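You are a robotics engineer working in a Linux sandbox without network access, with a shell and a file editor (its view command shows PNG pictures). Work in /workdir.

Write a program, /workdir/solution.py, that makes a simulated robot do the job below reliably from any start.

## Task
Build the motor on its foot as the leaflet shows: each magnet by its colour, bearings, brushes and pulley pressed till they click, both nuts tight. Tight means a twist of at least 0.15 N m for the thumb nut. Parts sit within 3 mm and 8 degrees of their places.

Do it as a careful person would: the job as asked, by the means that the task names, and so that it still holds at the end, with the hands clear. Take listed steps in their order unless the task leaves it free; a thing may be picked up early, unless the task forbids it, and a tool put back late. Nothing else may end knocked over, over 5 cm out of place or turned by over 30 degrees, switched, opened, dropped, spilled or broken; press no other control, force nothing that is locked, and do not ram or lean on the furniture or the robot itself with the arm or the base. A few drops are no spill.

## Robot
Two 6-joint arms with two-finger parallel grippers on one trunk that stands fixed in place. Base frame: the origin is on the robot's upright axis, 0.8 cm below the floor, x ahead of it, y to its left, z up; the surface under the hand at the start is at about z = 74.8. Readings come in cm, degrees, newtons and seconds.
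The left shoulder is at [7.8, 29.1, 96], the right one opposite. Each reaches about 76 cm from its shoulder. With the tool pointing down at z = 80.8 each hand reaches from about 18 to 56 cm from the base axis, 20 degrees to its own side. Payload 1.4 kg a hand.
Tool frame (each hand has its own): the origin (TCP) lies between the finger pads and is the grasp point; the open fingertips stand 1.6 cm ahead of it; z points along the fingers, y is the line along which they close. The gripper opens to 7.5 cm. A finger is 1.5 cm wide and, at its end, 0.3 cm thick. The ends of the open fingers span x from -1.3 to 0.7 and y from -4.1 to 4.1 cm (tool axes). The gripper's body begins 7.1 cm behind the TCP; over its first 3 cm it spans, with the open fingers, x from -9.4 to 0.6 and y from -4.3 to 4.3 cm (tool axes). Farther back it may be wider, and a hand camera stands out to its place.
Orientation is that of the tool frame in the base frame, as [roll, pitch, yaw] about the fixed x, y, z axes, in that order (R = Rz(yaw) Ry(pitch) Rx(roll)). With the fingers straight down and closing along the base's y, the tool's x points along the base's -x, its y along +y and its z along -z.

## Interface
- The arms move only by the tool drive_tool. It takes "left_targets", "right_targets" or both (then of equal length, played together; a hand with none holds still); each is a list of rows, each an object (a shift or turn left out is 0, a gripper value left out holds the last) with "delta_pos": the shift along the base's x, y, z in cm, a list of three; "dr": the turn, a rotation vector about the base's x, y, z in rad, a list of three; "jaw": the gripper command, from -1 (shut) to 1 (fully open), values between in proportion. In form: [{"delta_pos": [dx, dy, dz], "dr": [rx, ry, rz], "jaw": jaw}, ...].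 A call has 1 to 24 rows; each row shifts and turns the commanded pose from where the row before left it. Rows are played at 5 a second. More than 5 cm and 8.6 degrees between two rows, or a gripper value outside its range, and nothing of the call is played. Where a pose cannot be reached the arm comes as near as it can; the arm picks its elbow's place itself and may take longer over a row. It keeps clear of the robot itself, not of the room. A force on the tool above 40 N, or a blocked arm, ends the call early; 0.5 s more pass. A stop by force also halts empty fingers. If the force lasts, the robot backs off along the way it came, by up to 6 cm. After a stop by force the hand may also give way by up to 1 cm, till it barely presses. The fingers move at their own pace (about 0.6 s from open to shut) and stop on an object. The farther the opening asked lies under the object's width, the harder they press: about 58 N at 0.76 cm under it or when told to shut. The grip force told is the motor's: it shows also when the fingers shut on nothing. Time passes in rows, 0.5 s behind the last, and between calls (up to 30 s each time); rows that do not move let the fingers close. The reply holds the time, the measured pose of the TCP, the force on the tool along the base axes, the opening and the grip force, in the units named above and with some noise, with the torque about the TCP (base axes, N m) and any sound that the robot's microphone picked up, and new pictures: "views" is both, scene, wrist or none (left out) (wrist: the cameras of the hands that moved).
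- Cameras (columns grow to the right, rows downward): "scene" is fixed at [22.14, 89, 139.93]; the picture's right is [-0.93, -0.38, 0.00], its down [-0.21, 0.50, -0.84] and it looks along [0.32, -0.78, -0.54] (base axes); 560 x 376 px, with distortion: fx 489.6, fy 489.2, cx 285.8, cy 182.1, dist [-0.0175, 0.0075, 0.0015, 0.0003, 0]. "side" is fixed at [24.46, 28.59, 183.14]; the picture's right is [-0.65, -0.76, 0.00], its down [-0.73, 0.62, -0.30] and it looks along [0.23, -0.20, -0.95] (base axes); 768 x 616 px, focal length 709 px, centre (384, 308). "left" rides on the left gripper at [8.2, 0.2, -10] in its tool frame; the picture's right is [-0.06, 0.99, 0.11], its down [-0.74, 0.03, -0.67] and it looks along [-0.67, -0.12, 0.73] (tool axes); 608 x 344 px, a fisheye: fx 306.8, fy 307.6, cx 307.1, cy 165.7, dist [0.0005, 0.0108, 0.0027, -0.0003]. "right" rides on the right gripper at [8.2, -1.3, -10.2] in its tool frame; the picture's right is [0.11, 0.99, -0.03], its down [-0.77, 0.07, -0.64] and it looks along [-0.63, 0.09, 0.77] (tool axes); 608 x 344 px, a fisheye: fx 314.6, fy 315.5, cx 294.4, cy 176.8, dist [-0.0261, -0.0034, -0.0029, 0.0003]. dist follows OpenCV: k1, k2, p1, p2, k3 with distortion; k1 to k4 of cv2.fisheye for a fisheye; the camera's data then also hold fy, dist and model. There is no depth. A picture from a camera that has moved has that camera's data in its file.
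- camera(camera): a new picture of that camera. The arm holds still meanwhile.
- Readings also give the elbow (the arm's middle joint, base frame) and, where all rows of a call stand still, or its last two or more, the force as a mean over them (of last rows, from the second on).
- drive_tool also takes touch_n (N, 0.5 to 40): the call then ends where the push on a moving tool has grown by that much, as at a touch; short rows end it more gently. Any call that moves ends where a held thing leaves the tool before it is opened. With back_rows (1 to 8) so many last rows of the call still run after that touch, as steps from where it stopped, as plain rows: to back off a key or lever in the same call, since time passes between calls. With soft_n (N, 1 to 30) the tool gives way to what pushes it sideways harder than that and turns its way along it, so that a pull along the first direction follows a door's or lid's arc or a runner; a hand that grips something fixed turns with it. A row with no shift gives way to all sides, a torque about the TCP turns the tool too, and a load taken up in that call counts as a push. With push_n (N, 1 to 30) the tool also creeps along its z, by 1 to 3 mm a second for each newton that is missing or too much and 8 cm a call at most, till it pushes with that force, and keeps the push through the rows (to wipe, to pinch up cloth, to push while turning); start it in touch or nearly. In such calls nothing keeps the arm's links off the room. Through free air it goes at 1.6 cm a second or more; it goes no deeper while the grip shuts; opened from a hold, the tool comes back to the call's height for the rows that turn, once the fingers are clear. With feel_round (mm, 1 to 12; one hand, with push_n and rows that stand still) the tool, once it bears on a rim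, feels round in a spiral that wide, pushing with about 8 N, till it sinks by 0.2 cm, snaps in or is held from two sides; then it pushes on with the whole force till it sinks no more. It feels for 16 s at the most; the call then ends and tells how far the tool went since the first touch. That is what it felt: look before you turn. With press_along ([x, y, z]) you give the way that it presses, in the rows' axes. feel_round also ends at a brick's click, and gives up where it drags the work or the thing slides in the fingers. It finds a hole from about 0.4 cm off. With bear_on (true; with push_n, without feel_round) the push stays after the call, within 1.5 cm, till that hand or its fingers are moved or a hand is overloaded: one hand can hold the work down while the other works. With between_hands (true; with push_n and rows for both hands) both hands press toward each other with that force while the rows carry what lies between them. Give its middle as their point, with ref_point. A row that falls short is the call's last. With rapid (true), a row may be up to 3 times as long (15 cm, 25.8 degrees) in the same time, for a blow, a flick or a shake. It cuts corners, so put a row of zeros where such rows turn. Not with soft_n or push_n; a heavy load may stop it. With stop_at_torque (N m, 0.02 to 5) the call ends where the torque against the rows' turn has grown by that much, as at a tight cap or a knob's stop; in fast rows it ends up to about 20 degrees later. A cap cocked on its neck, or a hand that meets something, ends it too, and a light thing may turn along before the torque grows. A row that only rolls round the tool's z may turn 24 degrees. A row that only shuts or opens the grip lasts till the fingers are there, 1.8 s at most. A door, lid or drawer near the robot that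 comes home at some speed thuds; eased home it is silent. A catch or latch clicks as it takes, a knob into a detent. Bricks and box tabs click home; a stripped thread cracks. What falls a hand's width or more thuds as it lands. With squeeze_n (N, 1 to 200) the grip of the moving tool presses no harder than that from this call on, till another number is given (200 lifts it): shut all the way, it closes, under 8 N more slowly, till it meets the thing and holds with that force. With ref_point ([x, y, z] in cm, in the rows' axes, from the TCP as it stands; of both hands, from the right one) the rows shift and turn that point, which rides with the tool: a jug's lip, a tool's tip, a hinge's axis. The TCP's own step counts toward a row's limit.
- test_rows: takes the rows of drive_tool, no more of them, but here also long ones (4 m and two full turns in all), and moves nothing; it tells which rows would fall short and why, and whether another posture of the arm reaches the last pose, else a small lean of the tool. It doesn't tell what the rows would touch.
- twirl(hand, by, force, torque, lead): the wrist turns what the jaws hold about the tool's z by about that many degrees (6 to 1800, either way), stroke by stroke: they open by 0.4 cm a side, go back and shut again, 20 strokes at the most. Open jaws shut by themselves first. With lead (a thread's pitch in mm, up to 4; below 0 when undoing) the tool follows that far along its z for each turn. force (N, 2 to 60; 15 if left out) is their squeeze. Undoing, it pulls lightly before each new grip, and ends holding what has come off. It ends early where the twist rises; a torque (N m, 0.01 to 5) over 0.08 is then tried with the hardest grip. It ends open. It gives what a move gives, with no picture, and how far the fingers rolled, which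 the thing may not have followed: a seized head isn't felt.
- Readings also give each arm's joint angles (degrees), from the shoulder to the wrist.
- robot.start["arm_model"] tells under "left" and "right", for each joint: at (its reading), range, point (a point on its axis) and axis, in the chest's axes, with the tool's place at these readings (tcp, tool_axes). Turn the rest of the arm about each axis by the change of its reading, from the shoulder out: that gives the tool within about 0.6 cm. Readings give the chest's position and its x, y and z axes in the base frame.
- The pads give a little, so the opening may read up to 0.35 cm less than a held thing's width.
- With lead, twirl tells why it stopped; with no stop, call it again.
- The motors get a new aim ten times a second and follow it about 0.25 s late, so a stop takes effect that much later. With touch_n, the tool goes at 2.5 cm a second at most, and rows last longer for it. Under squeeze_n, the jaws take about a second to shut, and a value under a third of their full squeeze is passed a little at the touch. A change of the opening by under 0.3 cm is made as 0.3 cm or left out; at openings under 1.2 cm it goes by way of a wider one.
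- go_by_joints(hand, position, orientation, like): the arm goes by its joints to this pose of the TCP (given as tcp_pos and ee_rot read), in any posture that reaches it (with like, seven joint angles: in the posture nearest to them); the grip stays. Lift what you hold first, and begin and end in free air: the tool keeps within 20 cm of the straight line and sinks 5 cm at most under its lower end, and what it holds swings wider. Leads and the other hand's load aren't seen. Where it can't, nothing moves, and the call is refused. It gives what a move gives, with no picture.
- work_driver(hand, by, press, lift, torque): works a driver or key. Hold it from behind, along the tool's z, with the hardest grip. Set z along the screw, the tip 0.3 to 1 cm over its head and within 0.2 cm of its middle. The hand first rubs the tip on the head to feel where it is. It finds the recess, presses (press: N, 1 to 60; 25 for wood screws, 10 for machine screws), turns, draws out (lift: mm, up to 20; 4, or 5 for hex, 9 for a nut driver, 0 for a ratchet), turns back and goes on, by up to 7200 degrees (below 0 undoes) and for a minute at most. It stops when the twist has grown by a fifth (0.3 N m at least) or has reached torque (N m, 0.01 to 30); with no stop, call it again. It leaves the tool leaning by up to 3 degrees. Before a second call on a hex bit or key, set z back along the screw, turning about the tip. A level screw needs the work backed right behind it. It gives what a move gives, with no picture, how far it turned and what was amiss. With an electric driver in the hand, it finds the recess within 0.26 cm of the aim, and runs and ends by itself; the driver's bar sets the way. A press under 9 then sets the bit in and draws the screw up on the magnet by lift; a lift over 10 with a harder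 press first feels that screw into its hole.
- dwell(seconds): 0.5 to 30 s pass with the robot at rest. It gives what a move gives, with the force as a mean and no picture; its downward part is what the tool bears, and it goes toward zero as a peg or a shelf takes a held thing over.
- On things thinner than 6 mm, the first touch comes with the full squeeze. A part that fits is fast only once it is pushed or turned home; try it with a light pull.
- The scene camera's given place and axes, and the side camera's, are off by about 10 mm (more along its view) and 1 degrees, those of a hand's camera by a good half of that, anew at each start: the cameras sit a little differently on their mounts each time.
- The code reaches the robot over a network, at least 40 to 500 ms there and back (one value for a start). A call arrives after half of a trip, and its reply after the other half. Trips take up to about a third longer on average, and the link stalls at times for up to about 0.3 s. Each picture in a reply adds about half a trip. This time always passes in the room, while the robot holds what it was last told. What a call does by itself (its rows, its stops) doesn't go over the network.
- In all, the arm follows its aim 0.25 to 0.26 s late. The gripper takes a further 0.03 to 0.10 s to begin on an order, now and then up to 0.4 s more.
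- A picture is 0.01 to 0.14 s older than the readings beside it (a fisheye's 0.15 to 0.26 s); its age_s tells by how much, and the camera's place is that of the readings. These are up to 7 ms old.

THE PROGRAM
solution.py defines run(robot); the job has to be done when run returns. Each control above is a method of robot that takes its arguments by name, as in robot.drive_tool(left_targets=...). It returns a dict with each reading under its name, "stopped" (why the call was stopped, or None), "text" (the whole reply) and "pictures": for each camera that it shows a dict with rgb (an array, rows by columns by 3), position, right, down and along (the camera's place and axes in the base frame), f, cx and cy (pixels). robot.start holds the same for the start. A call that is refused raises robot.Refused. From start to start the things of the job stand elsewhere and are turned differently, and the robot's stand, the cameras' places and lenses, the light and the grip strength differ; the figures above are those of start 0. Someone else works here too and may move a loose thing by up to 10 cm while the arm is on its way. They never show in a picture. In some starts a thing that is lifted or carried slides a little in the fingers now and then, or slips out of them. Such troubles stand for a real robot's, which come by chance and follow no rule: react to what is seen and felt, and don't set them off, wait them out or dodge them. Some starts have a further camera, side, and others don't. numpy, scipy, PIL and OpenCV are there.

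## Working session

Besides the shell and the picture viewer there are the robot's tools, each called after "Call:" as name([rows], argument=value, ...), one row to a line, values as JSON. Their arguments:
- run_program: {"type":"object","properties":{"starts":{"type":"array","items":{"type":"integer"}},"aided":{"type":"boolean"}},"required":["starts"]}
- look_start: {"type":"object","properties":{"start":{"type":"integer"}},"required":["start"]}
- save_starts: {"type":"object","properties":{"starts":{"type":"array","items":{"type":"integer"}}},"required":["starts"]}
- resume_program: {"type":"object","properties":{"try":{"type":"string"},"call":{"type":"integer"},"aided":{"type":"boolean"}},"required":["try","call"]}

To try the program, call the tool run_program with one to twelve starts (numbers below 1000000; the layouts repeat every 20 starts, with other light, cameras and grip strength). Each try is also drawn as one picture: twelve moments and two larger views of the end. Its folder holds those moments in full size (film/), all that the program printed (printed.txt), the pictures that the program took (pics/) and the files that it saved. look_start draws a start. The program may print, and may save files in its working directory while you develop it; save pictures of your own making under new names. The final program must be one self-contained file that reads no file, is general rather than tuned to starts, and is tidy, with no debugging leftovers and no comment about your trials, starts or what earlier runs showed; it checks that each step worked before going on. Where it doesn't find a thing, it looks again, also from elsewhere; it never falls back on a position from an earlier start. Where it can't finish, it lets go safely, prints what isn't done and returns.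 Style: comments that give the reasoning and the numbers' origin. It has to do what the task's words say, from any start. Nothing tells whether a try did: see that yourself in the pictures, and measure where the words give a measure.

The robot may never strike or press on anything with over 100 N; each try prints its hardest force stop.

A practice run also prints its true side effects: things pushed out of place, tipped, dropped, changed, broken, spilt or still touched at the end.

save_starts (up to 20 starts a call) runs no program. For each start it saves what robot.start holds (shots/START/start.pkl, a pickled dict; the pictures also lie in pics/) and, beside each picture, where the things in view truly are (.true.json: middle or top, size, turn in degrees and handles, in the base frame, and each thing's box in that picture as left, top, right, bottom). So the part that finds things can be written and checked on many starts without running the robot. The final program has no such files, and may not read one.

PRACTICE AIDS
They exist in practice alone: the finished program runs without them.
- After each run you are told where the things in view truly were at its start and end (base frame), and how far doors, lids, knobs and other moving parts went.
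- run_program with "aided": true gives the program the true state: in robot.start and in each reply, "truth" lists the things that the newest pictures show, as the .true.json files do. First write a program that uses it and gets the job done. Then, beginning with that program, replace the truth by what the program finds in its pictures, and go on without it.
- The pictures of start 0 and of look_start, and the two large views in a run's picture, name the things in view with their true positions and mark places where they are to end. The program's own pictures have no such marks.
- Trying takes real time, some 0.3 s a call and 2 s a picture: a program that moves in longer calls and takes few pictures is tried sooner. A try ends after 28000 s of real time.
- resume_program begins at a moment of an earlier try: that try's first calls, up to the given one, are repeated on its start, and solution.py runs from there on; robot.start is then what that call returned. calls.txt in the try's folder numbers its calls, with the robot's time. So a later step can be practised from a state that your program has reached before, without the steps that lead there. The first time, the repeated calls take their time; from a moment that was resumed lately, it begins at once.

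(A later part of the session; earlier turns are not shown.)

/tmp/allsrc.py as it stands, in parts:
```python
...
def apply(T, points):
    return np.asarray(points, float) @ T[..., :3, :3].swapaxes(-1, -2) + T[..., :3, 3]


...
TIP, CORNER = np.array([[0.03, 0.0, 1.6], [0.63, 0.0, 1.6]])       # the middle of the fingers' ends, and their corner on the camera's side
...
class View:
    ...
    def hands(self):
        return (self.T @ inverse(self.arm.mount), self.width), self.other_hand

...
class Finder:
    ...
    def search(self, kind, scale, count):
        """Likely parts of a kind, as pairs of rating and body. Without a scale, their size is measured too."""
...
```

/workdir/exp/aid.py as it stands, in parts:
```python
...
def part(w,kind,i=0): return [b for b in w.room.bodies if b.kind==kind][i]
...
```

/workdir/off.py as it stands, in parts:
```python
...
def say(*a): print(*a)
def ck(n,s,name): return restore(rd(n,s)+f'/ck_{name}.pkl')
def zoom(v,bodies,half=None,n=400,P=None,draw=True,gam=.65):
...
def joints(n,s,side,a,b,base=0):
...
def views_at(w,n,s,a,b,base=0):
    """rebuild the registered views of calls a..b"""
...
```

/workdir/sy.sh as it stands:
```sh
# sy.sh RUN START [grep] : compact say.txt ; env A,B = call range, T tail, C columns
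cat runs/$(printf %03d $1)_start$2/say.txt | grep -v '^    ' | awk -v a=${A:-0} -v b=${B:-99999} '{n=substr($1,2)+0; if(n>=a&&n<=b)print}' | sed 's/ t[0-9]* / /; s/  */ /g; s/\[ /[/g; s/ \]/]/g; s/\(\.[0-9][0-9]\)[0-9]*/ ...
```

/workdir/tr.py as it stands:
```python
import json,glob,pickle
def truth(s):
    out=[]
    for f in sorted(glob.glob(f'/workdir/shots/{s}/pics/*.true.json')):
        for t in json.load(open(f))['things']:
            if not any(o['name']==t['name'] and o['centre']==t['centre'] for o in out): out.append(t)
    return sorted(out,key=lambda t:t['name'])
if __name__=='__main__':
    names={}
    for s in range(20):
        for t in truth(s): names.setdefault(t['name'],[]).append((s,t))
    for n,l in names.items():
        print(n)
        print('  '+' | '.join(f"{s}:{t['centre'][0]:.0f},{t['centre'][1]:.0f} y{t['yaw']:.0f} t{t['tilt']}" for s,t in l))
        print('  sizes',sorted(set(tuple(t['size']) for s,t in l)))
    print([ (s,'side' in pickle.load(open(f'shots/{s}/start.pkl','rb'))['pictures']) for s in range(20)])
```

View /tmp/a.png

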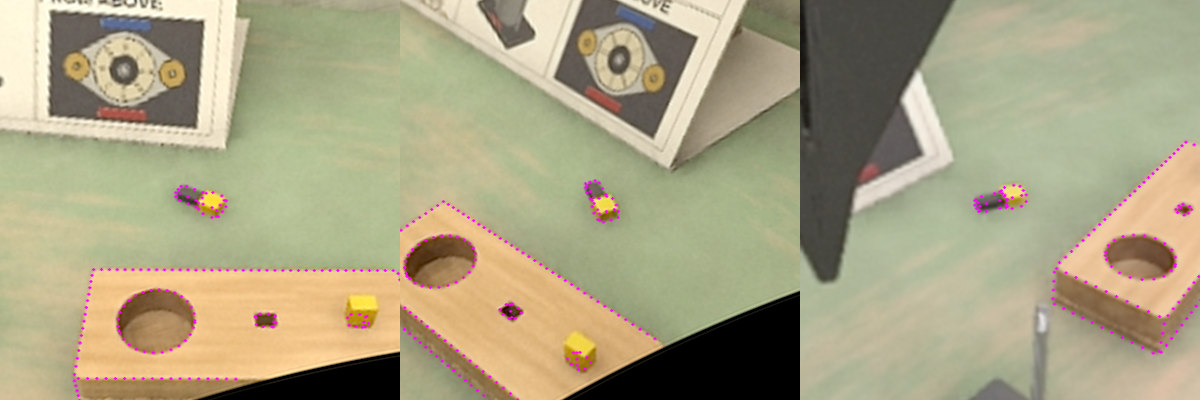

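```bash
cd /workdir && for s in 21 32 33 35 36 39; do echo "== $s"; T=20 C=400 sh sy.sh 31 $s 'FAIL|CRASH|ROUGH|Refused|TEXT.*(force|block|reach)' | sed 's/ <.*//' | cut -c1-210; done; cat src/l_drag.py
```

```text
== 21
#240 TEXT ['stops so far: 1, the hardest at 40 N', 'stopped in row 2 (right hand): the force on the tool passed its limit at 40 N (the readings are from after the stop); the commanded pose is now the measured o
#359 TEXT ['stops so far: 2, the hardest at 41 N', 'stopped in row 14 (right hand): the force on the tool passed its limit at 41 N (the readings are from after the stop); the commanded pose is now the measured 
#382 TEXT ['stops so far: 3, the hardest at 41 N', 'stopped in row 10 (right hand): the force on the tool passed its limit at 41 N (the readings are from after the stop); the commanded pose is now the measured 
#393 ROUGH STOP
#404 FAILURE the blue magnet didn't stay where it was set down ['fit_magnet', 'set_down']
#596 TEXT ['right hand out of reach, approached as far as the arm can: row 1 (row 1: joint 6 at its end (1 is at the shoulder); short by 1.0 cm and 2.0 degrees)', 'stops so far: 3, the hardest at 41 N'] ['right
#597 TEXT ['right hand out of reach, approached as far as the arm can: row 1 (row 1: joint 6 at its end (1 is at the shoulder); short by .4 cm and 1.0 degrees)', 'stops so far: 3, the hardest at 41 N'] ['right 
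#598 TEXT ['right hand out of reach, approached as far as the arm can: row 1 (row 1: joint 6 at its end (1 is at the shoulder); short by .5 cm and 1.0 degrees)', 'stops so far: 3, the hardest at 41 N'] ['right 
#599 TEXT ['right hand out of reach, approached as far as the arm can: row 1 (row 1: joint 6 at its end (1 is at the shoulder); short by .4 cm and 1.0 degrees)', 'stops so far: 3, the hardest at 41 N'] ['right 
#600 TEXT ['right hand out of reach, approached as far as the arm can: row 1 (row 1: joint 6 at its end (1 is at the shoulder); short by .3 cm and 1.0 degrees)', 'stops so far: 3, the hardest at 41 N'] ['right 
== 32
#150 FAILURE the foot slipped out ['place_foot', 'glide', 'follow', 'play']
#403 FAILURE the blue magnet can't be brought into a good grasp ['fit_magnet', 'bring', 'fetch']
#415 FAILURE the blue magnet can't be brought into a good grasp ['fit_magnet', 'bring', 'fetch']
#2030 FAILURE the pulley isn't where it was ['fit_pulley', 'onto_shaft', 'bring', 'fetch', 'pinch']
== 33
#81 FAILURE the foot slipped out ['place_foot', 'glide', 'follow', 'play']
#191 FAILURE the red magnet isn't where it was ['fit_magnet', 'bring', 'fetch', 'pinch']
#969 CRASH ~~~~~~~~~~~~~~~~~~~~^^^^^^^^^^^^^^^^^^^^^^^^^^^^^^^^^^^^^^^^^^^^^
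Refused: row 1 steps farther than a row can; nothing moved
#1122 FAILURE the fingers missed the brush ['fit_brush', 'bring', 'fetch', 'pinch', 'feel_hold']
#1409 FAILURE the nut slipped out ['start_nut', 'bring', 'fetch', 'lift', 'slide', 'glide', 'follow', 'play']
== 35
#567 FAILURE the armature slipped out ['fit_armature', 'bring', 'fetch', 'lift', 'slide', 'glide', 'follow', 'play']
#1085 TEXT ['stops so far: 1, the hardest at 42 N', 'stopped in row 3 (right hand): the force on the tool passed its limit at 42 N (the readings are from after the stop); the commanded pose is now the measured 
#1086 FAILURE a straight move leaves the arm's reach ['fit_upper_bearing', 'click_home', 'press', 'slide', 'glide', 'line']
#1417 FAILURE the brush can't be brought into a good grasp ['fit_brush', 'bring', 'fetch']
== 36
#958 FAILURE the brush can't be set down as it is held ['fit_brush', 'bring', 'best_goal']
== 39
#364 FAILURE the red magnet didn't stay where it was set down ['fit_magnet', 'bring', 'fetch', 'set_down']
#1007 FAILURE the bearing isn't where it was ['fit_upper_bearing', 'onto_shaft', 'bring', 'fetch', 'pinch']
#1119 FAILURE the brush can't be set down as it is held ['fit_brush', 'bring', 'best_goal']
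#1147 FAILURE the brush isn't where it was ['fit_brush', 'bring', 'fetch', 'pinch']


# ---------------------------------------------------------------- bringing the foot within reach

# Balls that cover the foot's plate, and the room above it that the hands need to set the magnets.
PLATE = np.array([[x, y, 1, 3.8] for x in (-4, 0, 4) for y in (-2, 2)], float)
ELBOW_ROOM = string_of_balls([0, -7, 15], [0, 7, 15], 7.5)
# How unwelcome it is to move a thing out of the way: the armature stands on the end of its shaft, the block isn't ours to move.
BOTHER = {"armature": 6.0, "block": 100.0}


def awkwardness(arms, T, limit=np.inf):
    """How poor a place is for building. With the tool down an arm reaches 42 cm easily and turns a nut at 44.5 cm.

    The magnets are set best when the studs' line points ahead; limit caps what counts of that.
    """
    reach = cdist([arm.kin.base[:2] for arm in arms], apply(T, np.outer([0, STUD, -STUD], [1, 0, 0]))[:, :2])
    askew = math.degrees(math.asin(min(abs(T[1, 0]), 1)))
    return (max(reach[:, 0].max() - 42, 0) / 4) ** 2 + 2 * max(reach.min(0).max() - 44.5, 0) ** 2 + min((askew / 25) ** 2, limit)


def in_the_way(bodies, balls):
    """The bodies that balls run into as they move; the first axis of balls is their way."""
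    found = []
    for body in bodies:
        gaps = (body.distance(balls[..., :3], 9) - balls[..., 3]).min(1) - (1.5 if body.kind == "armature" else 0)
        if gaps.min() < min(0, gaps[0] - 0.2):
            found.append(body)
    return found


class Drag:
    """The best way to slide the foot, which is too heavy for the soft wrists to carry level, to a place for building."""

    def __init__(self, room, arms, foot, limit, rng):
        self.room, self.foot, self.cost = room, foot, np.inf
        grasps = [grasp for arm in arms for grasp in self.grasps(arm, rng)]
        ways = []
        for x, y, turn in itertools.product((33, 35, 38, 41), range(-15, 16, 3), range(0, 360, 15)):
            twist = difference(pose(about(UP, turn), [x, y, foot.T[2, 3]]), foot.T)
            if abs(twist[2]) < 1.8:
                # The foot turns late, when it has left its neighbours behind.
                way = np.array([moved(foot.T, twist * np.repeat([share ** 2, share], 3)) for share in np.linspace(0, 1, 8)])
                ways.append((awkwardness(arms, way[-1], limit) + np.linalg.norm(twist[3:]) / 20 + abs(twist[2]) / 2, way))
        for cost, way in sorted(ways, key=lambda pair: pair[0]):
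            if cost < self.cost:
                self.consider(way, cost, grasps)
        if self.cost > BOTHER["block"]:
            raise Failure("the foot can't be brought within reach")

    def grasps(self, arm, rng):
        """A few grasps for each pinch, with their costs."""
        poses, rows = trial_grasps(self.foot, 0.0, rng, 1500)
        costs = reach_cost(self.room, arm, poses) + (lean(poses) / 60) ** 2
        for chosen in np.split(np.arange(len(poses)), 3):
            chosen = chosen[np.isfinite(costs[chosen])][:60]
            if len(chosen):
                costs[chosen] += crowding(self.room, arm, poses[chosen], rows[chosen, 0] + 1.2, self.foot, self.foot.T) / 2
                for k in chosen[np.isfinite(costs[chosen])][:16]:
                    yield costs[k], rows[k, 1] > 0, Grasp(arm, self.foot, inverse(poses[k]) @ self.foot.T, rows[k, 0], rows[k, 0] + 1.2, rows[k, 2:])

    def consider(self, way, cost, grasps):
        others, plate = self.room.without(self.foot), placed(way, PLATE * self.foot.scale)
        above = placed(way[-1], ELBOW_ROOM)
        swept = set(in_the_way(others, plate)) | {body for body in others if (body.distance(above[:, :3], 9) < above[:, 3]).any()}
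        turn = abs(difference(way[-1], way[0])[2])
        # A stud may turn in the fingers, so it suits ways without much of a turn.
        for extra, grasp in sorted(((extra + by_stud * (0.5 + 4 * turn), grasp) for extra, by_stud, grasp in grasps), key=lambda pair: pair[0]):
            if cost + extra + sum(BOTHER.get(body.kind, 1.0) for body in swept) >= self.cost:
                break
            arm = grasp.arm
            q, margins = arm.kin.solve([*way, shifted(way[-1], 6 * UP)] @ inverse(grasp.hold))
            if margins.min() > 6:
                hand = swollen(arm, arm_balls(arm, q, grasp.opening))
                blockers = swept.union(in_the_way(others, hand + [0, 0, 0, 0.7]))
                total = cost + extra + sum(BOTHER.get(body.kind, 1.0) for body in blockers)
                if total < self.cost and self.room.gaps(hand, self.room.bodies).min() > 0:
                    self.cost, self.grasp, self.way, self.angles, self.blockers = total, grasp, way, q, blockers
                    self.balls = np.vstack([*plate, *hand, above])
```

```bash
cd /workdir && sed -n '/^class Arm/,$p' src/c_arm.py
```

```text
class Arm:
    def __init__(self, robot, side):
        self.robot, self.side = robot, side
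        self.kin = Kinematics(robot.start, side)
        picture = robot.start["pictures"][side]
        self.lens = Lens(picture)
        self.read(robot.start)
        self.stated_mount = inverse(self.reading) @ stated_pose(picture)
        self.mount = self.stated_mount
        self.offset, self.residue, self.slack = np.zeros(6), np.zeros(6), np.zeros(6)
        self.command, self.friction = self.q.copy(), FRICTION
        self.lag_doubt = np.diag(np.r_[0.3 * FRICTION.ravel(), np.zeros(7)] ** 2)
        self.push, self.push_point = np.zeros(3), TIP
        self.other = self.held = self.hold = self.grasp = None
        self.clicks = 0

    def read(self, reply):
        side = self.side
        turn = Rotation.from_euler("xyz", reply[side + "_ee_rot"], degrees=True).as_matrix()
        self.reading = pose(turn, reply[side + "_tcp_pos"])
        self.q = self.kin.refine(np.array(reply[side + "_joint angles"])[list(self.kin.JOINTS)], self.reading)
        self.width = reply[side + "_grip_width"]
        self.force = np.array(reply.get(side + "_mean force", reply[side + "_contact_force"]))
        self.torque = np.array(reply[side + "_wrist_torque"])
        self.reply = reply

    def bend(self, q):
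        """What the true joint angles have beyond the motors' readings q."""
        pitch, swing = math.radians(180 - q[1] - q[2] - q[3]), math.radians(90 - q[4])
        return self.offset + [0, 0, 0, SAG[0] * math.sin(pitch), SAG[1] * math.sin(swing) * math.cos(pitch), 0]

    def angles(self):
        return self.q + self.bend(self.q) - self.slack + self.residue

    def tool(self):
        return self.kin.forward(self.angles())

    def loads(self, q):
        """A row of ones, and one of the N m that the arm's own weight puts on each joint."""
        moments = np.sin(np.radians([q[1], q[1] + q[2] - 13, 180 - q[1] - q[2] - q[3]])) * [7.7, 4.8, 1.3]
        return np.abs([np.ones(6), [0, moments.sum(), moments[1:].sum(), moments[2], 0, 0]])

    def band(self, q):
        return (self.friction * self.loads(q)).sum(0)

    def strain(self, q, force):
        """How far the commands must lie beyond the joints for the hand to exert a force at its push point."""
        return self.kin.jacobian(q, apply(self.kin.forward(q), self.push_point))[3:].T @ force / 100 / STIFFNESS

    def play(self, commands, jaw=None, push=None, **options):
        """Plays joint commands as rows, while the hand's force goes over to push. Returns why it stopped early, or None."""
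        push = self.push if push is None else np.array(push, float)
        for first in range(0, len(commands), 24):
            part = np.array([self.command, *commands[first:first + 24]])
            strains = [self.strain(q, force) for q, force in zip(part, np.linspace(self.push, push, len(part)))]
            twists = [difference(b, a) for a, b in itertools.pairwise(self.kin.forward(part + strains))]
            rows = [{"delta_pos": twist[3:].tolist(), "dr": twist[:3].tolist()} for twist in twists]
            if jaw is not None:
                rows[0]["jaw"] = float(np.clip(2 * jaw / OPEN - 1, -1, 1))
            before = self.q
            self.read(self.robot.drive_tool(**{self.side + "_targets": rows}, **options))
            self.clicks += str(self.reply.get("heard")).count("snap") - str(self.reply.get("heard")).count("pop")
            stopped = self.reply["stopped"] or ("out of reach" if "out of reach" in self.reply["text"] else None)
            # Each link trails its motor, by up to the play, on the side from which the motor last came.
            came_from = before - self.slack
            for command in () if stopped else part[1:]:
                came_from = np.where(np.abs(command - part[-1]) > 2 * self.band(self.q) + 0.6, command, came_from)
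            self.slack = np.clip(self.q - came_from, -PLAY, PLAY)
            self.command, self.push = part[-1], push
            # After a stop the robot goes on from where both hands are; short of reach, from where this one has got to.
            for arm in (self, self.other)[:bool(stopped) + bool(self.reply["stopped"])]:
                arm.read(self.reply)
                arm.command, arm.push = arm.q.copy(), np.zeros(3)
            if self.held and self.width < self.grasp.width - 0.6:
                raise Failure(f"the {self.held.kind} slipped out")
            if "the other arm" in self.reply["text"]:
                raise Failure("the arms are in each other's way")
            if stopped:
                return stopped
        return None

    def steps(self, corners, step):
        """Joint commands along a polyline from the present command, at most `step` cm of tool travel apart."""
        out, last = [], self.command
        for corner in corners:
            twists = np.array([self.kin.jacobian(q) @ np.radians(corner - last) for q in np.linspace(last, corner, 5)])
            turn, shift = np.linalg.norm(twists.reshape(-1, 2, 3), axis=2).max(0)
            # A row may hold 5 cm and 0.15 rad, so a radian counts for 36 cm with a little to spare.
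            count = int(max(shift, 36 * turn, 0.5 * np.abs(corner - last).max()) / step) + 1
            out += [last + (corner - last) * (i + 1) / count for i in range(count)]
            last = corner
        return out

    def follow(self, corners, step=3.0, free=True, **options):
        """Goes through sets of true joint angles; each command leads its joint by the friction band and the play."""
        start, motor, slack, way, lead = self.q, self.q, self.slack, np.zeros(6), []
        for corner in corners:
            goal = corner - self.bend(corner) - self.residue
            moves = np.abs(goal + slack - motor) > 0.1
            turned = np.where(moves, np.sign(goal + slack - motor), way)
            if (turned != way).any():
                lead.append(motor + turned * self.band(motor))
            way, slack = turned, np.where(moves, turned * PLAY, slack)
            motor = np.where(moves, goal + slack, motor)
            lead.append(motor + way * self.band(motor))
        commands = [self.command] + self.steps(lead, step)
        # The last step is eased out, so that no joint overshoots.
        ending = [commands[-1] + (commands[-2] - commands[-1]) * share for share in (0.35, 0.08, 0)]
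        stopped = self.play(commands[1:-1] + ending, **options)
        if free and not stopped:
            self.learn_lag(np.where(np.abs(self.q - start) > 0.15, way, 0))
        return stopped

    def learn_lag(self, way):
        """A joint that has just moved rests one band behind its command.

        A Kalman filter shares out what differs among the friction, the commanded pose's slow drift and the load's weight.
        """
        offsets = np.c_[np.degrees(np.linalg.inv(self.kin.jacobian(self.q))), self.strain(self.q, UP)]
        H = np.hstack([*map(np.diag, way * self.loads(self.q)), offsets])[way != 0]
        error = (self.command - self.q - way * self.band(self.q))[way != 0]
        # In free air no joint rests far outside its band; if one seems to, the commanded pose isn't what it is taken for.
        astray = max((np.abs(self.command - self.q) - self.band(self.q)).max() - 1.0, 0)
        P = self.lag_doubt + np.diag(np.repeat([0, 1e-4 + 0.01 * astray, 0.012 + 0.5 * astray, 0], [12, 3, 3, 1]) ** 2)
        gain = P @ H.T @ np.linalg.inv(H @ P @ H.T + np.diag(0.25 ** 2 + 0.3 * error ** 2))
        step, self.lag_doubt = gain @ error, P - gain @ H @ P
        self.friction = self.friction + step[:12].reshape(2, 6)
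        self.command, self.push = self.command - offsets @ step[12:], self.push + step[18] * UP

    def expect_weight(self, doubt):
        self.lag_doubt[18], self.lag_doubt[:, 18], self.lag_doubt[18, 18] = 0, 0, doubt ** 2

    def line(self, *poses):
        """Joint angles along the straight ways from the tool's pose through the given ones."""
        way = []
        for a, b in itertools.pairwise((self.tool(), *poses)):
            twist = difference(b, a)
            count = int(max(np.linalg.norm(twist[3:]) / 2.0, np.linalg.norm(twist[:3]) / 0.1)) + 1
            way += [moved(a, twist * (i + 1) / count) for i in range(count)]
        corners, margins = self.kin.solve(way)
        if margins.min() < 1:
            raise Failure("a straight move leaves the arm's reach")
        return list(corners)

    def grip(self, opening=None):
        """Sets the opening, and takes off whatever force the hand exerts, by 5 N a row at most."""
        self.expect_weight(0)
        self.play(self.steps([self.q], 2.0) + [self.q] * (int(np.linalg.norm(self.push) / 5) + 2), jaw=opening, push=np.zeros(3))

    def wiggle(self, reach=0.15):
        """Rubs the held part over a square that reaches so many cm each way.

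        The last joint, the stiffest at the fingers, shakes it along their closing line while the wrist draws it across.
        """
        J, band = self.kin.jacobian(self.q)[3:] * math.radians(1), self.band(self.q)
        across = np.r_[0, 0, 0, np.linalg.lstsq(J[:, 3:5], np.cross(UP, self.reading[:3, 1]) * reach, rcond=None)[0], 0]
        drift = np.outer(np.interp(range(1, 24), [0, 6, 17, 23], [0, 1, -1, 0]), across)
        shake = np.outer(np.resize([1, 0, -1, 0], 23), np.eye(6)[5] * (band[5] + reach / np.linalg.norm(J[:, 5])))
        self.play([*self.command + shake + drift + np.sign(np.gradient(drift, axis=0)) * band, self.command])

    def nudge(self, change):
        """Turns motors by fractions of a degree: their commands creep up to where the friction lets go."""
        goal, way = self.q + change, np.sign(change)
        for lead in np.arange(-0.3, 1.2, 0.13):
            if not way.any():
                break
            self.play([goal + way * (self.band(goal) + lead)])
            way = np.where((goal - self.q) * way > 0.09, way, 0)

    def sinking(self, point):
        """How a point of the tool moves for each degree by which the shoulder alone lowers the arm."""
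        return self.kin.jacobian(self.angles(), apply(self.tool(), point))[3:, 1] * math.radians(1)

    def trim(self, T, point=TIP, across=0.12, along=0.12, tilt=2.5, tries=3):
        """Brings a point of the tool to where pose T has it, by as few joints as will do.

        The tolerances are in cm across and along the way on which the shoulder lowers it, and in degrees.
        """
        way, weight = unit(self.sinking(point)), np.eye(6) / math.radians(tilt)
        weight[3:, 3:] = np.eye(3) / across + np.outer(way, way) * (1 / along - 1 / across)
        for _ in range(tries):
            here = self.tool() @ pose(None, point)
            error = weight @ difference(T @ pose(None, point), here)
            J = weight @ self.kin.jacobian(self.angles(), here[:3, 3]) * math.radians(1)
            best, change = error @ error - 0.5, np.zeros(6)
            for used in map(np.array, list(itertools.product((0, 1), repeat=6))[1:]):
                x = np.linalg.lstsq(J * used, error, rcond=None)[0] * used
                # A joint that breaks loose jumps by some 0.15 degrees at least, and lands within about 0.1.
                x = np.sign(x) * np.maximum(np.abs(x), 0.15)
                cost = ((J @ x - error) ** 2).sum() + ((J * used * 0.1) ** 2).sum()
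                if cost < best:
                    best, change = cost, x
            if not change.any():
                break
            self.nudge(np.where(change != 0, change + np.sign(change) * PLAY - self.slack, 0))
        return apply(T, point) - apply(self.tool(), point)

    def believe(self, T):
        """Takes T, which a picture showed, for the tool's true pose."""
        self.residue = self.residue + self.kin.solve(T)[0] - self.angles()
        if self.held:
            self.held.T = T @ self.hold
```

```bash
cd /workdir && export OMP_NUM_THREADS=1 && A=215 B=250 C=140 sh sy.sh 31 21 | sed 's/ <.*//'; echo; A=335 B=384 C=140 sh sy.sh 31 21 | grep -v 'stops so far.*\] \[' | sed 's/ <.*//' | grep -v "TEXT \['stops so far: [0-9], the hardest at 4. N'\]"; cat > t_.py <<'E'
from off import *
joints(31,21,'right',234,241)
joints(31,21,'right',355,360)
joints(31,35,'right',1070,1086)
E
python3 t_.py | grep -v camera | head -40; A=1055 B=1090 C=140 sh sy.sh 31 35 | sed 's/ <.*//'
```

```text
#216 vague .04
#216 weight .7 hold change [-1.01 -1.07 .44 -.07 .06 .07] sup .52 163 [.21 .22 .27 .11 .19 .26]
#223 aimed 1.1 [.02 .01 .] h .45 [1.19 1.31 .19]
#224 TEXT ['heard: snap'] ['heard']
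#228 CHECK red magnet [2.17 .77 .6 -.02 -.02 -.03] sup .54 180
#228 CHECKPOINT 03
#228 ===== 4 the blue magnet
#228 fetch blue magnet hops 1 cost 7.8 .5s
#232 pick blue magnet right lean 43 open 6.1 [. -.37 -.33 -.15] sup .53
#239 refit [. .11 .13] err [.02 -.22 -.11] [.04 -. -.05]
#240 TEXT ['stops so far: 1, the hardest at 40 N', 'stopped in row 2 (right hand): the force on the tool passed its limit at 40 N (the readi
#241 width 4.13 4.29 skew 0 moved [.29 .47 -.35 .07] sup .18
#242 TEXT ['stops so far: 1, the hardest at 40 N'] ['stops so far']
#243 TEXT ['stops so far: 1, the hardest at 40 N'] ['stops so far']
#244 TEXT ['stops so far: 1, the hardest at 40 N'] ['stops so far']
#245 TEXT ['stops so far: 1, the hardest at 40 N'] ['stops so far']
#247 TEXT ['stops so far: 1, the hardest at 40 N'] ['stops so far']
#249 TEXT ['stops so far: 1, the hardest at 40 N'] ['stops so far']
#250 TEXT ['stops so far: 1, the hardest at 40 N'] ['stops so far']

#335 magnet at [.11 -.07 .8] [1.85 1.09 -.44]
#339 vague .04
#339 weight .5 hold change [-4.51 -.59 -.85 .47 .33 -1.01] sup .26 178 [.14 .21 .33 .09 .12 .34]
#349 aimed inf [-.27 -.21 .] h 2.07 [1.71 2.3 -1.35]
#351 magnet at [1.36 -.12 3.18] [7.82 5.6 -3.66]
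#353 magnet at [1.47 -.18 3.38] [8.68 6.43 -3.78]
#358 vague .04
#358 weight .4 hold change [1.79 -2.62 3.99 -.19 -.29 -.63] sup .33 150 [.14 .19 .56 .13 .2 .56]
#359 TEXT ['stops so far: 2, the hardest at 41 N', 'stopped in row 14 (right hand): the force on the tool passed its limit at 41 N (the read
#368 aimed inf [.22 .17 .] h 1.57 [1.29 -2.01 -.07]
#370 magnet at [1.31 .23 2.94] [5.67 .51 -1.13]
#372 magnet at [1.39 .14 3.23] [7.42 1.43 -1.25]
#377 vague .04
#377 weight -.0 hold change [-.21 -.24 .15 .3 -.01 -.19] sup .23 149 [.21 .25 .54 .13 .26 .58]
#382 TEXT ['stops so far: 3, the hardest at 41 N', 'stopped in row 10 (right hand): the force on the tool passed its limit at 41 N (the read
[-30.4  28.  139.1 -19.1  58.8 -37.9]
234 6 c   0.0   0.0   0.0   0.0   0.0   0.0  q   0.0   0.0   0.0   0.0   0.0   0.0 F   1   1   4
236 1 c   0.4  -1.2  -0.8   1.7   2.2  -0.8  q   0.1   0.0   0.0  -0.1   0.4  -0.3 F  -0   1  -0
237 1 c   0.4  -1.2  -0.8   1.7   2.3  -1.0  q   0.1   0.0   0.0  -0.1   0.6  -0.4 F  -0   1   0
238 1 c   0.4  -1.2  -0.8   1.7   2.5  -1.1  q   0.1   0.0   0.0  -0.1   0.7  -0.6 F  -1   1   1
239 1 c   0.4  -1.2  -0.9   1.7   2.6  -1.2  q   0.1   0.0   0.0  -0.1   0.8  -0.8 F  -1   1   0
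240 3 c   0.5  -1.2  -0.8   1.6   1.7  -0.4  q   0.3  -0.2  -0.1  -0.4   0.8  -1.1 F   0  -1  -0
[ 16.6  56.8 101.5  30.9  20.3 103.3]
355 1 c   0.0   0.0   0.0   0.0   0.0   0.0  q   0.0   0.0   0.0   0.0   0.0   0.0 F   4  -3  11
356 22 c   3.7   0.9   2.3  -8.0  11.5   1.5  q   2.6  -3.1   3.4  -5.6   9.4   1.2 F -10 -10  28
359 15 c   4.8   1.9   4.2 -16.0  10.3   3.6  q   2.4  -4.1   5.2  -9.1   8.2   3.6 F   2  -2   2
[47.2 52.7 49.5 76.4 90.2 70.4]
1070 1 c   0.0   0.0   0.0   0.0   0.0   0.0  q   0.0   0.0   0.0   0.0   0.0   0.0 F  -4 -10  25
1071 1 c   0.0   0.1   0.1  -0.2   0.0   0.0  q   0.0   0.4  -0.5   0.3   0.0   0.0 F  -5 -10  25
1072 1 c   0.0   0.2   0.2  -0.3   0.0   0.0  q   0.0   0.4  -0.5   0.3   0.0  -0.1 F  -5 -11  26
1073 1 c   0.0   0.3   0.2  -0.5   0.0   0.0  q   0.0   0.4  -0.5   0.3  -0.1  -0.1 F  -5  -9  27
1074 1 c   0.0   0.3   0.3  -0.7   0.0   0.0  q   0.0   0.4  -0.5   0.3  -0.1  -0.1 F  -4 -10  26
1075 7 c  -0.0   2.2  -3.4   5.6  -0.1  -0.2  q   0.0   2.2  -3.8   3.0  -0.2  -0.1 F  -0  -5  26
1076 3 c  -0.0   0.4  -7.7   8.7   1.0  -0.2  q  -0.1   1.4  -2.8   2.4  -0.1  -0.2 F   5   2  20
1077 3 c  -0.0   1.2  -6.9   8.3   1.7  -0.3  q  -0.1   1.7  -3.1   2.6  -0.1  -0.2 F  -5 -10  18
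1078 3 c  -0.0   1.9  -5.9   7.8   2.4  -0.3  q   0.0   1.9  -3.5   2.9   0.0  -0.1 F   1  -3  23
1079 3 c  -0.0   2.5  -4.7   7.3   3.1  -0.4  q   0.0   2.4  -4.2   3.4   0.0  -0.1 F  -2  -5  24
1080 3 c  -0.0   3.0  -3.5   6.7   3.9  -0.5  q   0.0   3.0  -4.7   3.9   0.0  -0.1 F  -2  -8  27
1081 3 c  -0.0   3.4  -2.1   6.1   4.6  -0.5  q   0.0   3.7  -5.1   4.3   0.0  -0.2 F  -2  -5  28
1082 3 c  -0.0   3.7  -0.5   5.5   5.3  -0.6  q   0.0   4.4  -6.2   5.1   0.1  -0.2 F  -2  -6  31
1083 3 c  -0.0   4.0   1.2   4.7   6.0  -0.7  q   0.1   4.7  -6.6   5.4   0.1  -0.1 F  -1  -4  34
1084 3 c  -0.0   4.1   3.1   3.9   6.7  -0.9  q   0.1   4.9  -6.9   5.6   0.1  -0.2 F  -6 -11  35
1085 3 c  -0.1   4.1   5.2   3.0   7.4  -1.0  q  -0.2   3.6  -6.9   5.9  -0.1  -0.3 F  -1  -3   4
1086 3 c  -0.1   4.1   5.2   3.0   7.4  -1.0  q  -0.2   3.4  -6.9   6.1  -0.3  -0.3 F  -5  -6   2
#1075 touch at [-.04 -.01 3.26]
#1085 TEXT ['stops so far: 1, the hardest at 42 N', 'stopped in row 3 (right hand): the force on the tool passed its limit at 42 N (the read
#1085 press 32 [-.8 -3.3 4.2] [-.14 -.12 .19]
#1086 TEXT ['stops so far: 1, the hardest at 42 N'] ['stops so far']
#1086 FAILURE a straight move leaves the arm's reach ['fit_upper_bearing', 'click_home', 'press', 'slide', 'glide', 'line']
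#1087 TEXT ['stops so far: 1, the hardest at 42 N'] ['stops so far']
#1088 TEXT ['stops so far: 1, the hardest at 42 N'] ['stops so far']
#1089 TEXT ['stops so far: 1, the hardest at 42 N'] ['stops so far']
```

```bash
cd /workdir && export OMP_NUM_THREADS=1 && cat > t_.py <<'E'
from off import *
w=ck(31,21,'03')
b=part(w,'blue magnet')
V=views_at(w,31,21,229,262)
ims=[]
for v in V:
    if v.call<242: im=zoom(v,[b],half=5,n=300)
    else: im=zoom(v,[],half=5,n=300,P=apply([t for t,_ in v.hands()][v.arm.side!='right'],TIP),draw=False)
    cv2.putText(im,'%d %s'%(v.call,v.arm.side),(5,15),0,.5,(0,255,255));ims.append(im)
ims=ims[:8]
while len(ims)%4: ims.append(ims[0]*0)
cv2.imwrite('/tmp/a.png',np.vstack([np.hstack(ims[i:i+4]) for i in range(0,len(ims),4)]))
print([(v.call,v.sure,v.patches) for v in V])
E
python3 t_.py | head; A=242 B=335 C=140 sh sy.sh 31 21 | grep -v TEXT | sed 's/ <.*//' | head -30; grep -A14 '^#969' runs/031_start33/say.txt | cut -c1-200 | tail -12
```

```text
[(232, False, 0), (235, False, 1), (241, False, 1), (246, True, 77), (248, True, 70), (251, True, 23)]
#267 aimed 1.4 [.01 -. .] h .26 [.05 .39 .4]
#269 magnet at [-.35 -.12 -.65] [-.5 1.73 .13]
#271 magnet at [-.53 -.1 -.68] [-.11 1.92 .11]
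#275 vague .03
#275 weight .6 hold change [-.58 -2.65 5.61 .61 .01 -1.29] sup .37 159 [.16 .21 .52 .14 .12 .42]
#331 aimed inf [-.05 -.01 .] h .67 [.48 -.12 .08]
#333 magnet at [.07 -.09 .67] [1.09 1.07 -.24]
#335 magnet at [.11 -.07 .8] [1.85 1.09 -.44]
           ~~~~~~~~~~~~^^
Refused: row 1 steps farther than a row can; nothing moved
 row 1 steps farther than a row can; nothing moved ['fit_brush', 'bring', 'fetch', 'get_at', 'scoop', 'trim', 'nudge', 'play', 'g', 'call', '_answer'] <foot [35.3 4.5] y9 t0 [74.8 84.0]> <ture [35.3 4
#980 t1848 motor at [35.38  4.48] 8 sup 0.53 size 0.961 0.999 <foot [35.3 4.5] y9 t0 [74.8 84.0]>
#990 t1884 anew brush [-0.    0.   -1.24 -0.06 -0.02 -0.  ] 0.5628834811109936 <rush [63.5 2.5] y-130 t90 [75.4 76.2]> <rush [68.1 -10.0] y-28 t90 [74.8 75.6]>
#990 t1884 scoop left -48 48 square -0.99 offset -0.18 [-3.88  0.16  1.  ]
#1011 t1920   at [ 0.   -0.   -0.01] [-3.96  0.08  1.19]
#1014 t1928   at 1.87 [-3.84  0.49  1.14]
```

View /tmp/a.png

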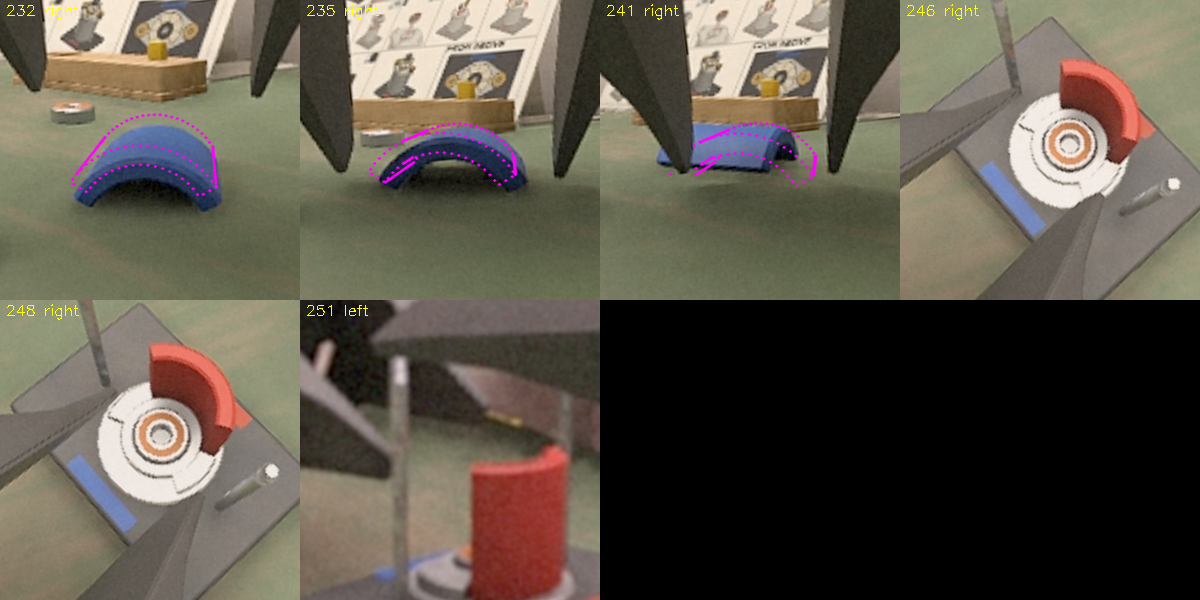

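```bash
cd /workdir && cat > t_.py <<'E'
import glob,re,numpy as np
W=[];H=[]
for f in sorted(glob.glob('runs/03[01]_start*/say.txt')):
    kind=None
    for l in open(f):
        m=re.search(r'pick (.*) (left|right) lean (\S+)',l)
        if m: kind=m[1];ln=m[3]
        if ' scoop ' in l: kind='scoop'
        m=re.search(r'width (\S+) (\S+) skew.*sup (\S+)',l)
        if m: W.append((float(m[3]),kind,ln,f[5:16],l.split()[0],m[1],m[2]))
        m=re.search(r'hold change \[(.*?)\] sup (\S+) (\d+)',l)
        if m:
            x=np.array(m[1].split(),float);H.append((float(m[2]),int(m[3]),kind,f[5:16],l.split()[0],round(x[3:]@[-.58,0,.81],2),round(x[3:]@[.81,0,.58],2)))
print(len(W));[print(*w) for w in sorted(W)[:14]]
print(len(H));[print(*w) for w in sorted(H)[:16]]
print('ray');[print(*w) for w in sorted(H,key=lambda h:-abs(h[5]))[:24]]
print(np.percentile([abs(h[5]) for h in H],[50,80,90,95]))
E
python3 t_.py; A=945 B=969 C=140 sh sy.sh 31 33 | sed 's/ <.*//' | head; cat > t_.py <<'E'
from off import *
joints(31,33,'left',958,970)
E
python3 t_.py | tail -8
```

```text
421
0.0 blue magnet 44 030_start3/ #397 4.24 4.31
0.0 scoop 10 031_start32 #1194 0.97 1.09
0.0 scoop 33 031_start21 #1236 1.09 1.17
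0.0 scoop 33 031_start35 #1465 1.11 1.20
0.0 scoop 9 031_start33 #1020 0.62 1.13
0.18 blue magnet 43 031_start21 #241 4.13 4.29
0.28 blue magnet 45 030_start5/ #427 3.95 4.07
0.31 foot 46 030_start9/ #123 3.27 3.32
0.33 can 5 030_start11 #655 6.01 6.00
0.34 armature 6 030_start8/ #905 0.7 0.79
0.34 foot 22 031_start39 #105 3.46 3.50
0.34 foot 23 031_start33 #80 3.35 3.41
0.35 armature 45 030_start5/ #488 0.65 0.73
0.35 blue magnet 44 030_start5/ #354 0.0 4.07
510
0.17 124 blue magnet 031_start21 #397 0.41 0.09
0.23 149 blue magnet 031_start21 #377 -0.33 0.13
0.26 178 blue magnet 031_start21 #339 -1.09 -0.21
0.26 190 bearing 030_start10 #838 -0.23 0.02
0.28 741 shield 030_start10 #757 -0.08 0.21
0.29 157 blue magnet 031_start21 #251 0.31 -0.4
0.31 56 brush 030_start8/ #1797 -0.04 0.08
0.32 93 bearing 030_start11 #140 -0.03 0.0
0.33 150 blue magnet 031_start21 #358 -0.4 -0.52
0.34 820 shield 030_start10 #727 -0.1 0.0
0.36 63 brush 031_start34 #1235 -0.08 -0.04
0.36 96 bearing 030_start9/ #205 0.04 -0.02
0.36 235 armature 030_start8/ #923 -0.06 -0.0
0.36 322 shield 031_start36 #734 0.06 -0.01
0.37 150 blue magnet 031_start27 #694 -0.01 -0.02
0.37 159 blue magnet 031_start21 #275 -1.4 -0.25
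ray
0.37 159 blue magnet 031_start21 #275 -1.4 -0.25
0.26 178 blue magnet 031_start21 #339 -1.09 -0.21
0.39 68 brush 030_start3/ #1064 0.9 0.04
0.44 44 brush 031_start39 #1126 0.78 0.14
0.72 63 blue magnet 030_start5/ #431 0.49 -0.45
0.55 58 nut 031_start27 #1518 0.47 -0.03
0.17 124 blue magnet 031_start21 #397 0.41 0.09
0.33 150 blue magnet 031_start21 #358 -0.4 -0.52
0.59 49 spacer 030_start4/ #841 -0.39 -0.07
0.52 352 can 030_start10 #641 0.36 0.0
0.53 43 brush 030_start10 #1496 0.35 0.02
0.56 186 blue magnet 031_start21 #494 0.34 0.01
0.4 562 shield 030_start10 #776 0.33 0.02
0.23 149 blue magnet 031_start21 #377 -0.33 0.13
0.5 56 brush 030_start10 #1262 -0.32 -0.18
0.46 57 brush 030_start10 #1536 -0.31 -0.04
0.29 157 blue magnet 031_start21 #251 0.31 -0.4
0.46 94 brush 030_start3/ #1140 0.3 0.01
0.58 90 brush 031_start34 #1271 0.27 0.06
0.52 63 spacer 030_start3/ #812 0.26 -0.06
0.5 114 red magnet 030_start8/ #324 0.26 -0.13
0.57 105 blue magnet 031_start32 #562 0.25 -0.16
0.39 737 shield 030_start5/ #893 -0.24 0.01
0.41 209 armature 030_start6/ #357 -0.24 -0.06
[0.05 0.11 0.16 0.23]
#963 anew brush [-. . 14.65 -.08 -.23 .] .58
#963 scoop left -40 44 square -1.00 offset -.20 [-3.9 .19 1.]
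#969 CRASH ~~~~~~~~~~~~~~~~~~~~^^^^^^^^^^^^^^^^^^^^^^^^^^^^^^^^^^^^^^^^^^^^^
963 camera
964 drive_tool
965 drive_tool
966 24 c  14.2  43.1 -78.4  76.5  29.7  85.5  q  18.4   6.2  -4.4   8.3  43.7  92.9 F -14   7   1
967 1 c  14.2  43.1 -78.4  76.6  29.9  85.8  q  18.4   6.2  -4.4   8.4  43.9  93.5 F -13   6   2
968 camera
969 8 c  14.5  44.8 -74.6  70.7  28.0  86.2  q  18.6   8.3  -3.5   5.5  43.6  94.1 F  -0   1   3
970 4 c  14.0  43.2 -75.9  72.1  28.9  85.7  q  18.5   8.3  -3.6   5.6  43.6  94.1 F  -3   2  -1
```

```bash
cd /workdir && export OMP_NUM_THREADS=1 && A=400 B=440 C=170 sh sy.sh 31 32 | sed 's/ <foot.*//' | uniq -c | head -16; echo; A=1400 B=1440 C=170 sh sy.sh 31 35 | grep -v 'stops so far' | sed 's/ <foot.*//' | uniq -c | head -24; echo; A=935 B=990 C=170 sh sy.sh 31 36 | sed 's/ <foot.*//' | head -16; echo; A=1100 B=1150 C=170 sh sy.sh 31 39 | sed 's/ <foot.*//' | head -16; cat ed.py
```

```text
      1 #403 CHECK red magnet [2.31 -.08 -.99 -. -.04 -.02] sup .48 179 <gnet [36.1 -1.3] y-3 t0 [75.1 79.2]>
      1 #403 CHECKPOINT 03
      1 #403 ===== 4 the blue magnet
      7 #403 make room blue magnet []
      1 #403 FAILURE the blue magnet can't be brought into a good grasp ['fit_magnet', 'bring', 'fetch']
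      1 #415 motor at [36.25 .21] -2 sup .52 size .92 1.00
      7 #415 make room blue magnet []
      1 #415 FAILURE the blue magnet can't be brought into a good grasp ['fit_magnet', 'bring', 'fetch']
      1 #427 motor at [36.25 .21] -2 sup .50 size .92 1.00
      1 #427 make room blue magnet []
      1 #427 make room blue magnet ['can']
      1 #427 fetch can hops 1 cost 2.7 .8s
      1 #429 pick can left lean 12 open 7.1 [.02 .02 -.04 -.01] sup .40

      1 #1400 anew brush [. . .9 -.04 -. .] .60 <rush [58.6 -11.9] y-42 t90 [74.5 75.3]> <rush [35.5 4.5] y178 t0 [81.0 84.1]>
      1 #1400 scoop right 40 28 square -.99 offset .37 [-4.69 -.07 1.]
      1 #1409 comb [-.03 -.03 .02] 5.1 [-5.56 -1.23 1.89]
      1 #1417 FAILURE the brush can't be brought into a good grasp ['fit_brush', 'bring', 'fetch']
      1 #1428 motor at [35.61 6.5] -0 sup .49 size 1.02 1.00
      1 #1437 anew brush [-. . -2.24 .33 -.29 .] .55 <rush [58.8 -12.2] y-43 t90 [74.5 75.3]> <rush [35.5 4.5] y178 t0 [81.0 84.1]>
      1 #1437 scoop right 40 24 square -.99 offset .02 [-4.45 .19 1.]

#938 touch at [.26 .16 .01]
#943 TEXT ['heard: snap'] ['heard']
#943 press 17 [-2.3 -4.7 19.3] [.07 -.05 -.3]
#945 CHECKPOINT 09
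#945 ===== 10 the first brush
#945 fetch brush hops 1 cost 4.5 .8s
#948 pick brush right lean 33 open 3.0 [. -.05 -.09 -.01] sup .62
#955 refit [-.01 -.09 -.04] err [.2 -. .27] [.02 -.01 -.03]
#957 width 1.13 1.23 skew 0 moved [-.01 -.07 .02 -.] sup .50
#958 FAILURE the brush can't be set down as it is held ['fit_brush', 'bring', 'best_goal']
#963 weight .0 hold change [.05 -2.64 -. -.16 . .11] sup .76 65 [.64 .44 .55 .61 1.06 .54]
#966 down [.27 .92 -.12 -.3 -.01 -.09]
#969 rests [-.01 .06 -.01 -.01] sup .67 <rush [41.6 -18.0] y147 t0 [74.0 77.1]> <rush [60.7 -29.3] y111 t0 [74.8 77.9]>
#978 motor at [37.33 -.46] -179 sup .45 size 1.04 1.00
#978 fetch brush hops 1 cost 4.6 .5s
#980 pick brush right lean 33 open 3.0 [.03 -.01 -. -.01] sup .69

#1116 refit [-.14 -.28 -.07] err [-.14 -.13 -.14] [.38 -.13 .15]
#1118 width .68 1.17 skew -0 moved [.14 -.48 -.46 -.04] sup .42
#1119 FAILURE the brush can't be set down as it is held ['fit_brush', 'bring', 'best_goal']
#1126 weight .0 hold change [-1.04 3.31 2.14 -.34 .32 .72] sup .44 44 [.96 1.64 1.62 2.22 1.26 1.24]
#1129 down [-.77 .66 .26 -.26 -.23 -.36]
#1132 rests [.02 .7 .07 .01] sup .28 <rush [31.9 5.5] y-18 t90 [73.5 74.3]> <rush [37.5 13.2] y18 t0 [73.5 76.5]>
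#1145 motor at [34.03 -4.13] -179 sup .51 size .98 1.00
#1145 fetch brush hops 1 cost 2.8 .6s
#1147 pick brush left lean 11 open 3.0 [.13 -.22 -.28 -.02] sup .21
#1147 FAILURE the brush isn't where it was ['fit_brush', 'bring', 'fetch', 'pinch']
def sub(f,*pairs):
    s=open(f).read()
    for a,b in zip(pairs[::2],pairs[1::2]):
        assert s.count(a)==1,(f,a,s.count(a)); s=s.replace(a,b)
    open(f,'w').write(s)
def between(f,a,b,new):
    s=open(f).read();assert s.count(a)==1,(f,a,s.count(a));i=s.index(a);j=s.index(b,i+1) if b else len(s)
    open(f,'w').write(s[:i]+new+s[j:])
```

```bash
cd /workdir && for s in 21 32 33 35; do echo "== $s"; T=24 C=100 sh sy.sh 31 $s ' scoop [lr]| comb | at [0-9.]+ \[' | sed 's/ <.*//; s/square//' | paste -sd'|' | cut -c1-1100; done; A=1085 B=1118 C=170 sh sy.sh 31 39 | sed 's/ <.*//' | tail -5
```

```text
== 21
#1213 scoop right -28 24  -.98 offset -.04 [-4.07 -.02 1.]|#1230 at 1.92 [-4.15 -.78 1.01]|#1232 at 1.62 [-4.15 -.79 .78]
== 32
#1127 scoop right -8 44  .97 offset .38 [-4.78 -.06 1.]|#1145 comb [.04 -.01 .05] 5.45 [-5.78 .49 .76]|#1164 scoop right -8 40  .98 offset .01 [-4.21 .04 1.]|#1188 at 1.88 [-4.01 .02 .62]|#1190 at 1.48 [-4.01 .09 .37]
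== 33
#765 scoop left -56 48  -.75 offset -.59 [-4.35 -.26 1.]|#786 comb [.03 .07 -.06] 5.3 [-2.46 -.85 2.01]|#806 scoop left -56 48  -.74 offset -.55 [-4.32 -.22 1.]|#820 comb [.05 -. .04] 5.3 [-2.5 -.85 .63]|#838 scoop left -44 48  -.98 offset .38 [-4.58 .24 1.]|#851 comb [-.07 .02 -.08] 5.3 [-5.69 1.21 2.11]|#868 scoop left -44 48  -.98 offset .41 [-4.51 .4 1.]|#879 comb [-.07 -. -.07] 5.3 [-5.68 1.27 2.08]|#899 scoop left -44 48  -.98 offset .43 [-4.53 .39 1.]|#906 comb [.02 -.01 .14] 5.3 [-5.66 1.2 1.82]|#925 scoop left -44 48  -.98 offset .41 [-4.52 .39 1.]|#944 comb [-.02 .01 .05] 5.26 [-5.69 .82 .71]|#963 scoop left -40 44  -1.00 offset -.20 [-3.9 .19 1.]|#990 scoop left -48 48  -.99 offset -.18 [-3.88 .16 1.]|#1014 at 1.87 [-3.84 .49 1.14]|#1016 at 1.68 [-3.79 .57 .9]
== 35
#1224 scoop right 40 28  -.99 offset .44 [-4.65 -.18 1.]|#1238 comb [.07 .03 .05] 5.1 [-5.59 -1.36 1.92]|#1256 scoop right 40 28  -.99 offset .43 [-4.72 -.1 1.]|#1265 comb [-.02 -.08 .03] 5.1 [-5.59 -1.2 1.91]|#1283 scoop right 40 28  -.99 offset .41 [-4.69 -.11 1.]|#1294 comb [.02 -. .05] 5.1 [-5.54 -1.28 1.96]|#1313 scoop right 40 28  -.99 offset .41 [-4.73 -.06 1.]|#1320 comb [-.03 -.05 .07] 5.1 [-5.56 -1.24 1.91]|#1339 scoop right 40 28  -.99 offset .41 [-4.7 -.1 1.]|#1346 comb [-.01 .07 .05] 5.1 [-5.52 -1.26 1.88]|#1365 scoop right 40 28  -.99 offset .39 [-4.72 -.05 1.]|#1381 comb [.05 -.04 .03] 5.1 [-5.56 -1.34 1.93]|#1400 scoop right 40 28  -.99 offset .37 [-4.69 -.07 1.]|#1409 comb [-.03 -.03 .02] 5.1 [-5.56 -1.23 1.89]|#1437 scoop right 40 24  -.99 offset .02 [-4.45 .19 1.]|#1458 at 1.98 [-3.86 -.56 1.23]|#1461 at 1.59 [-3.85 -.59 .69]
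#1094 ===== 10 the first brush
#1094 fetch brush hops 1 cost 5.4 .5s
#1098 pick brush right lean 39 open 3.0 [.13 .12 .53 -.05] sup .35
#1116 refit [-.14 -.28 -.07] err [-.14 -.13 -.14] [.38 -.13 .15]
#1118 width .68 1.17 skew -0 moved [.14 -.48 -.46 -.04] sup .42
```

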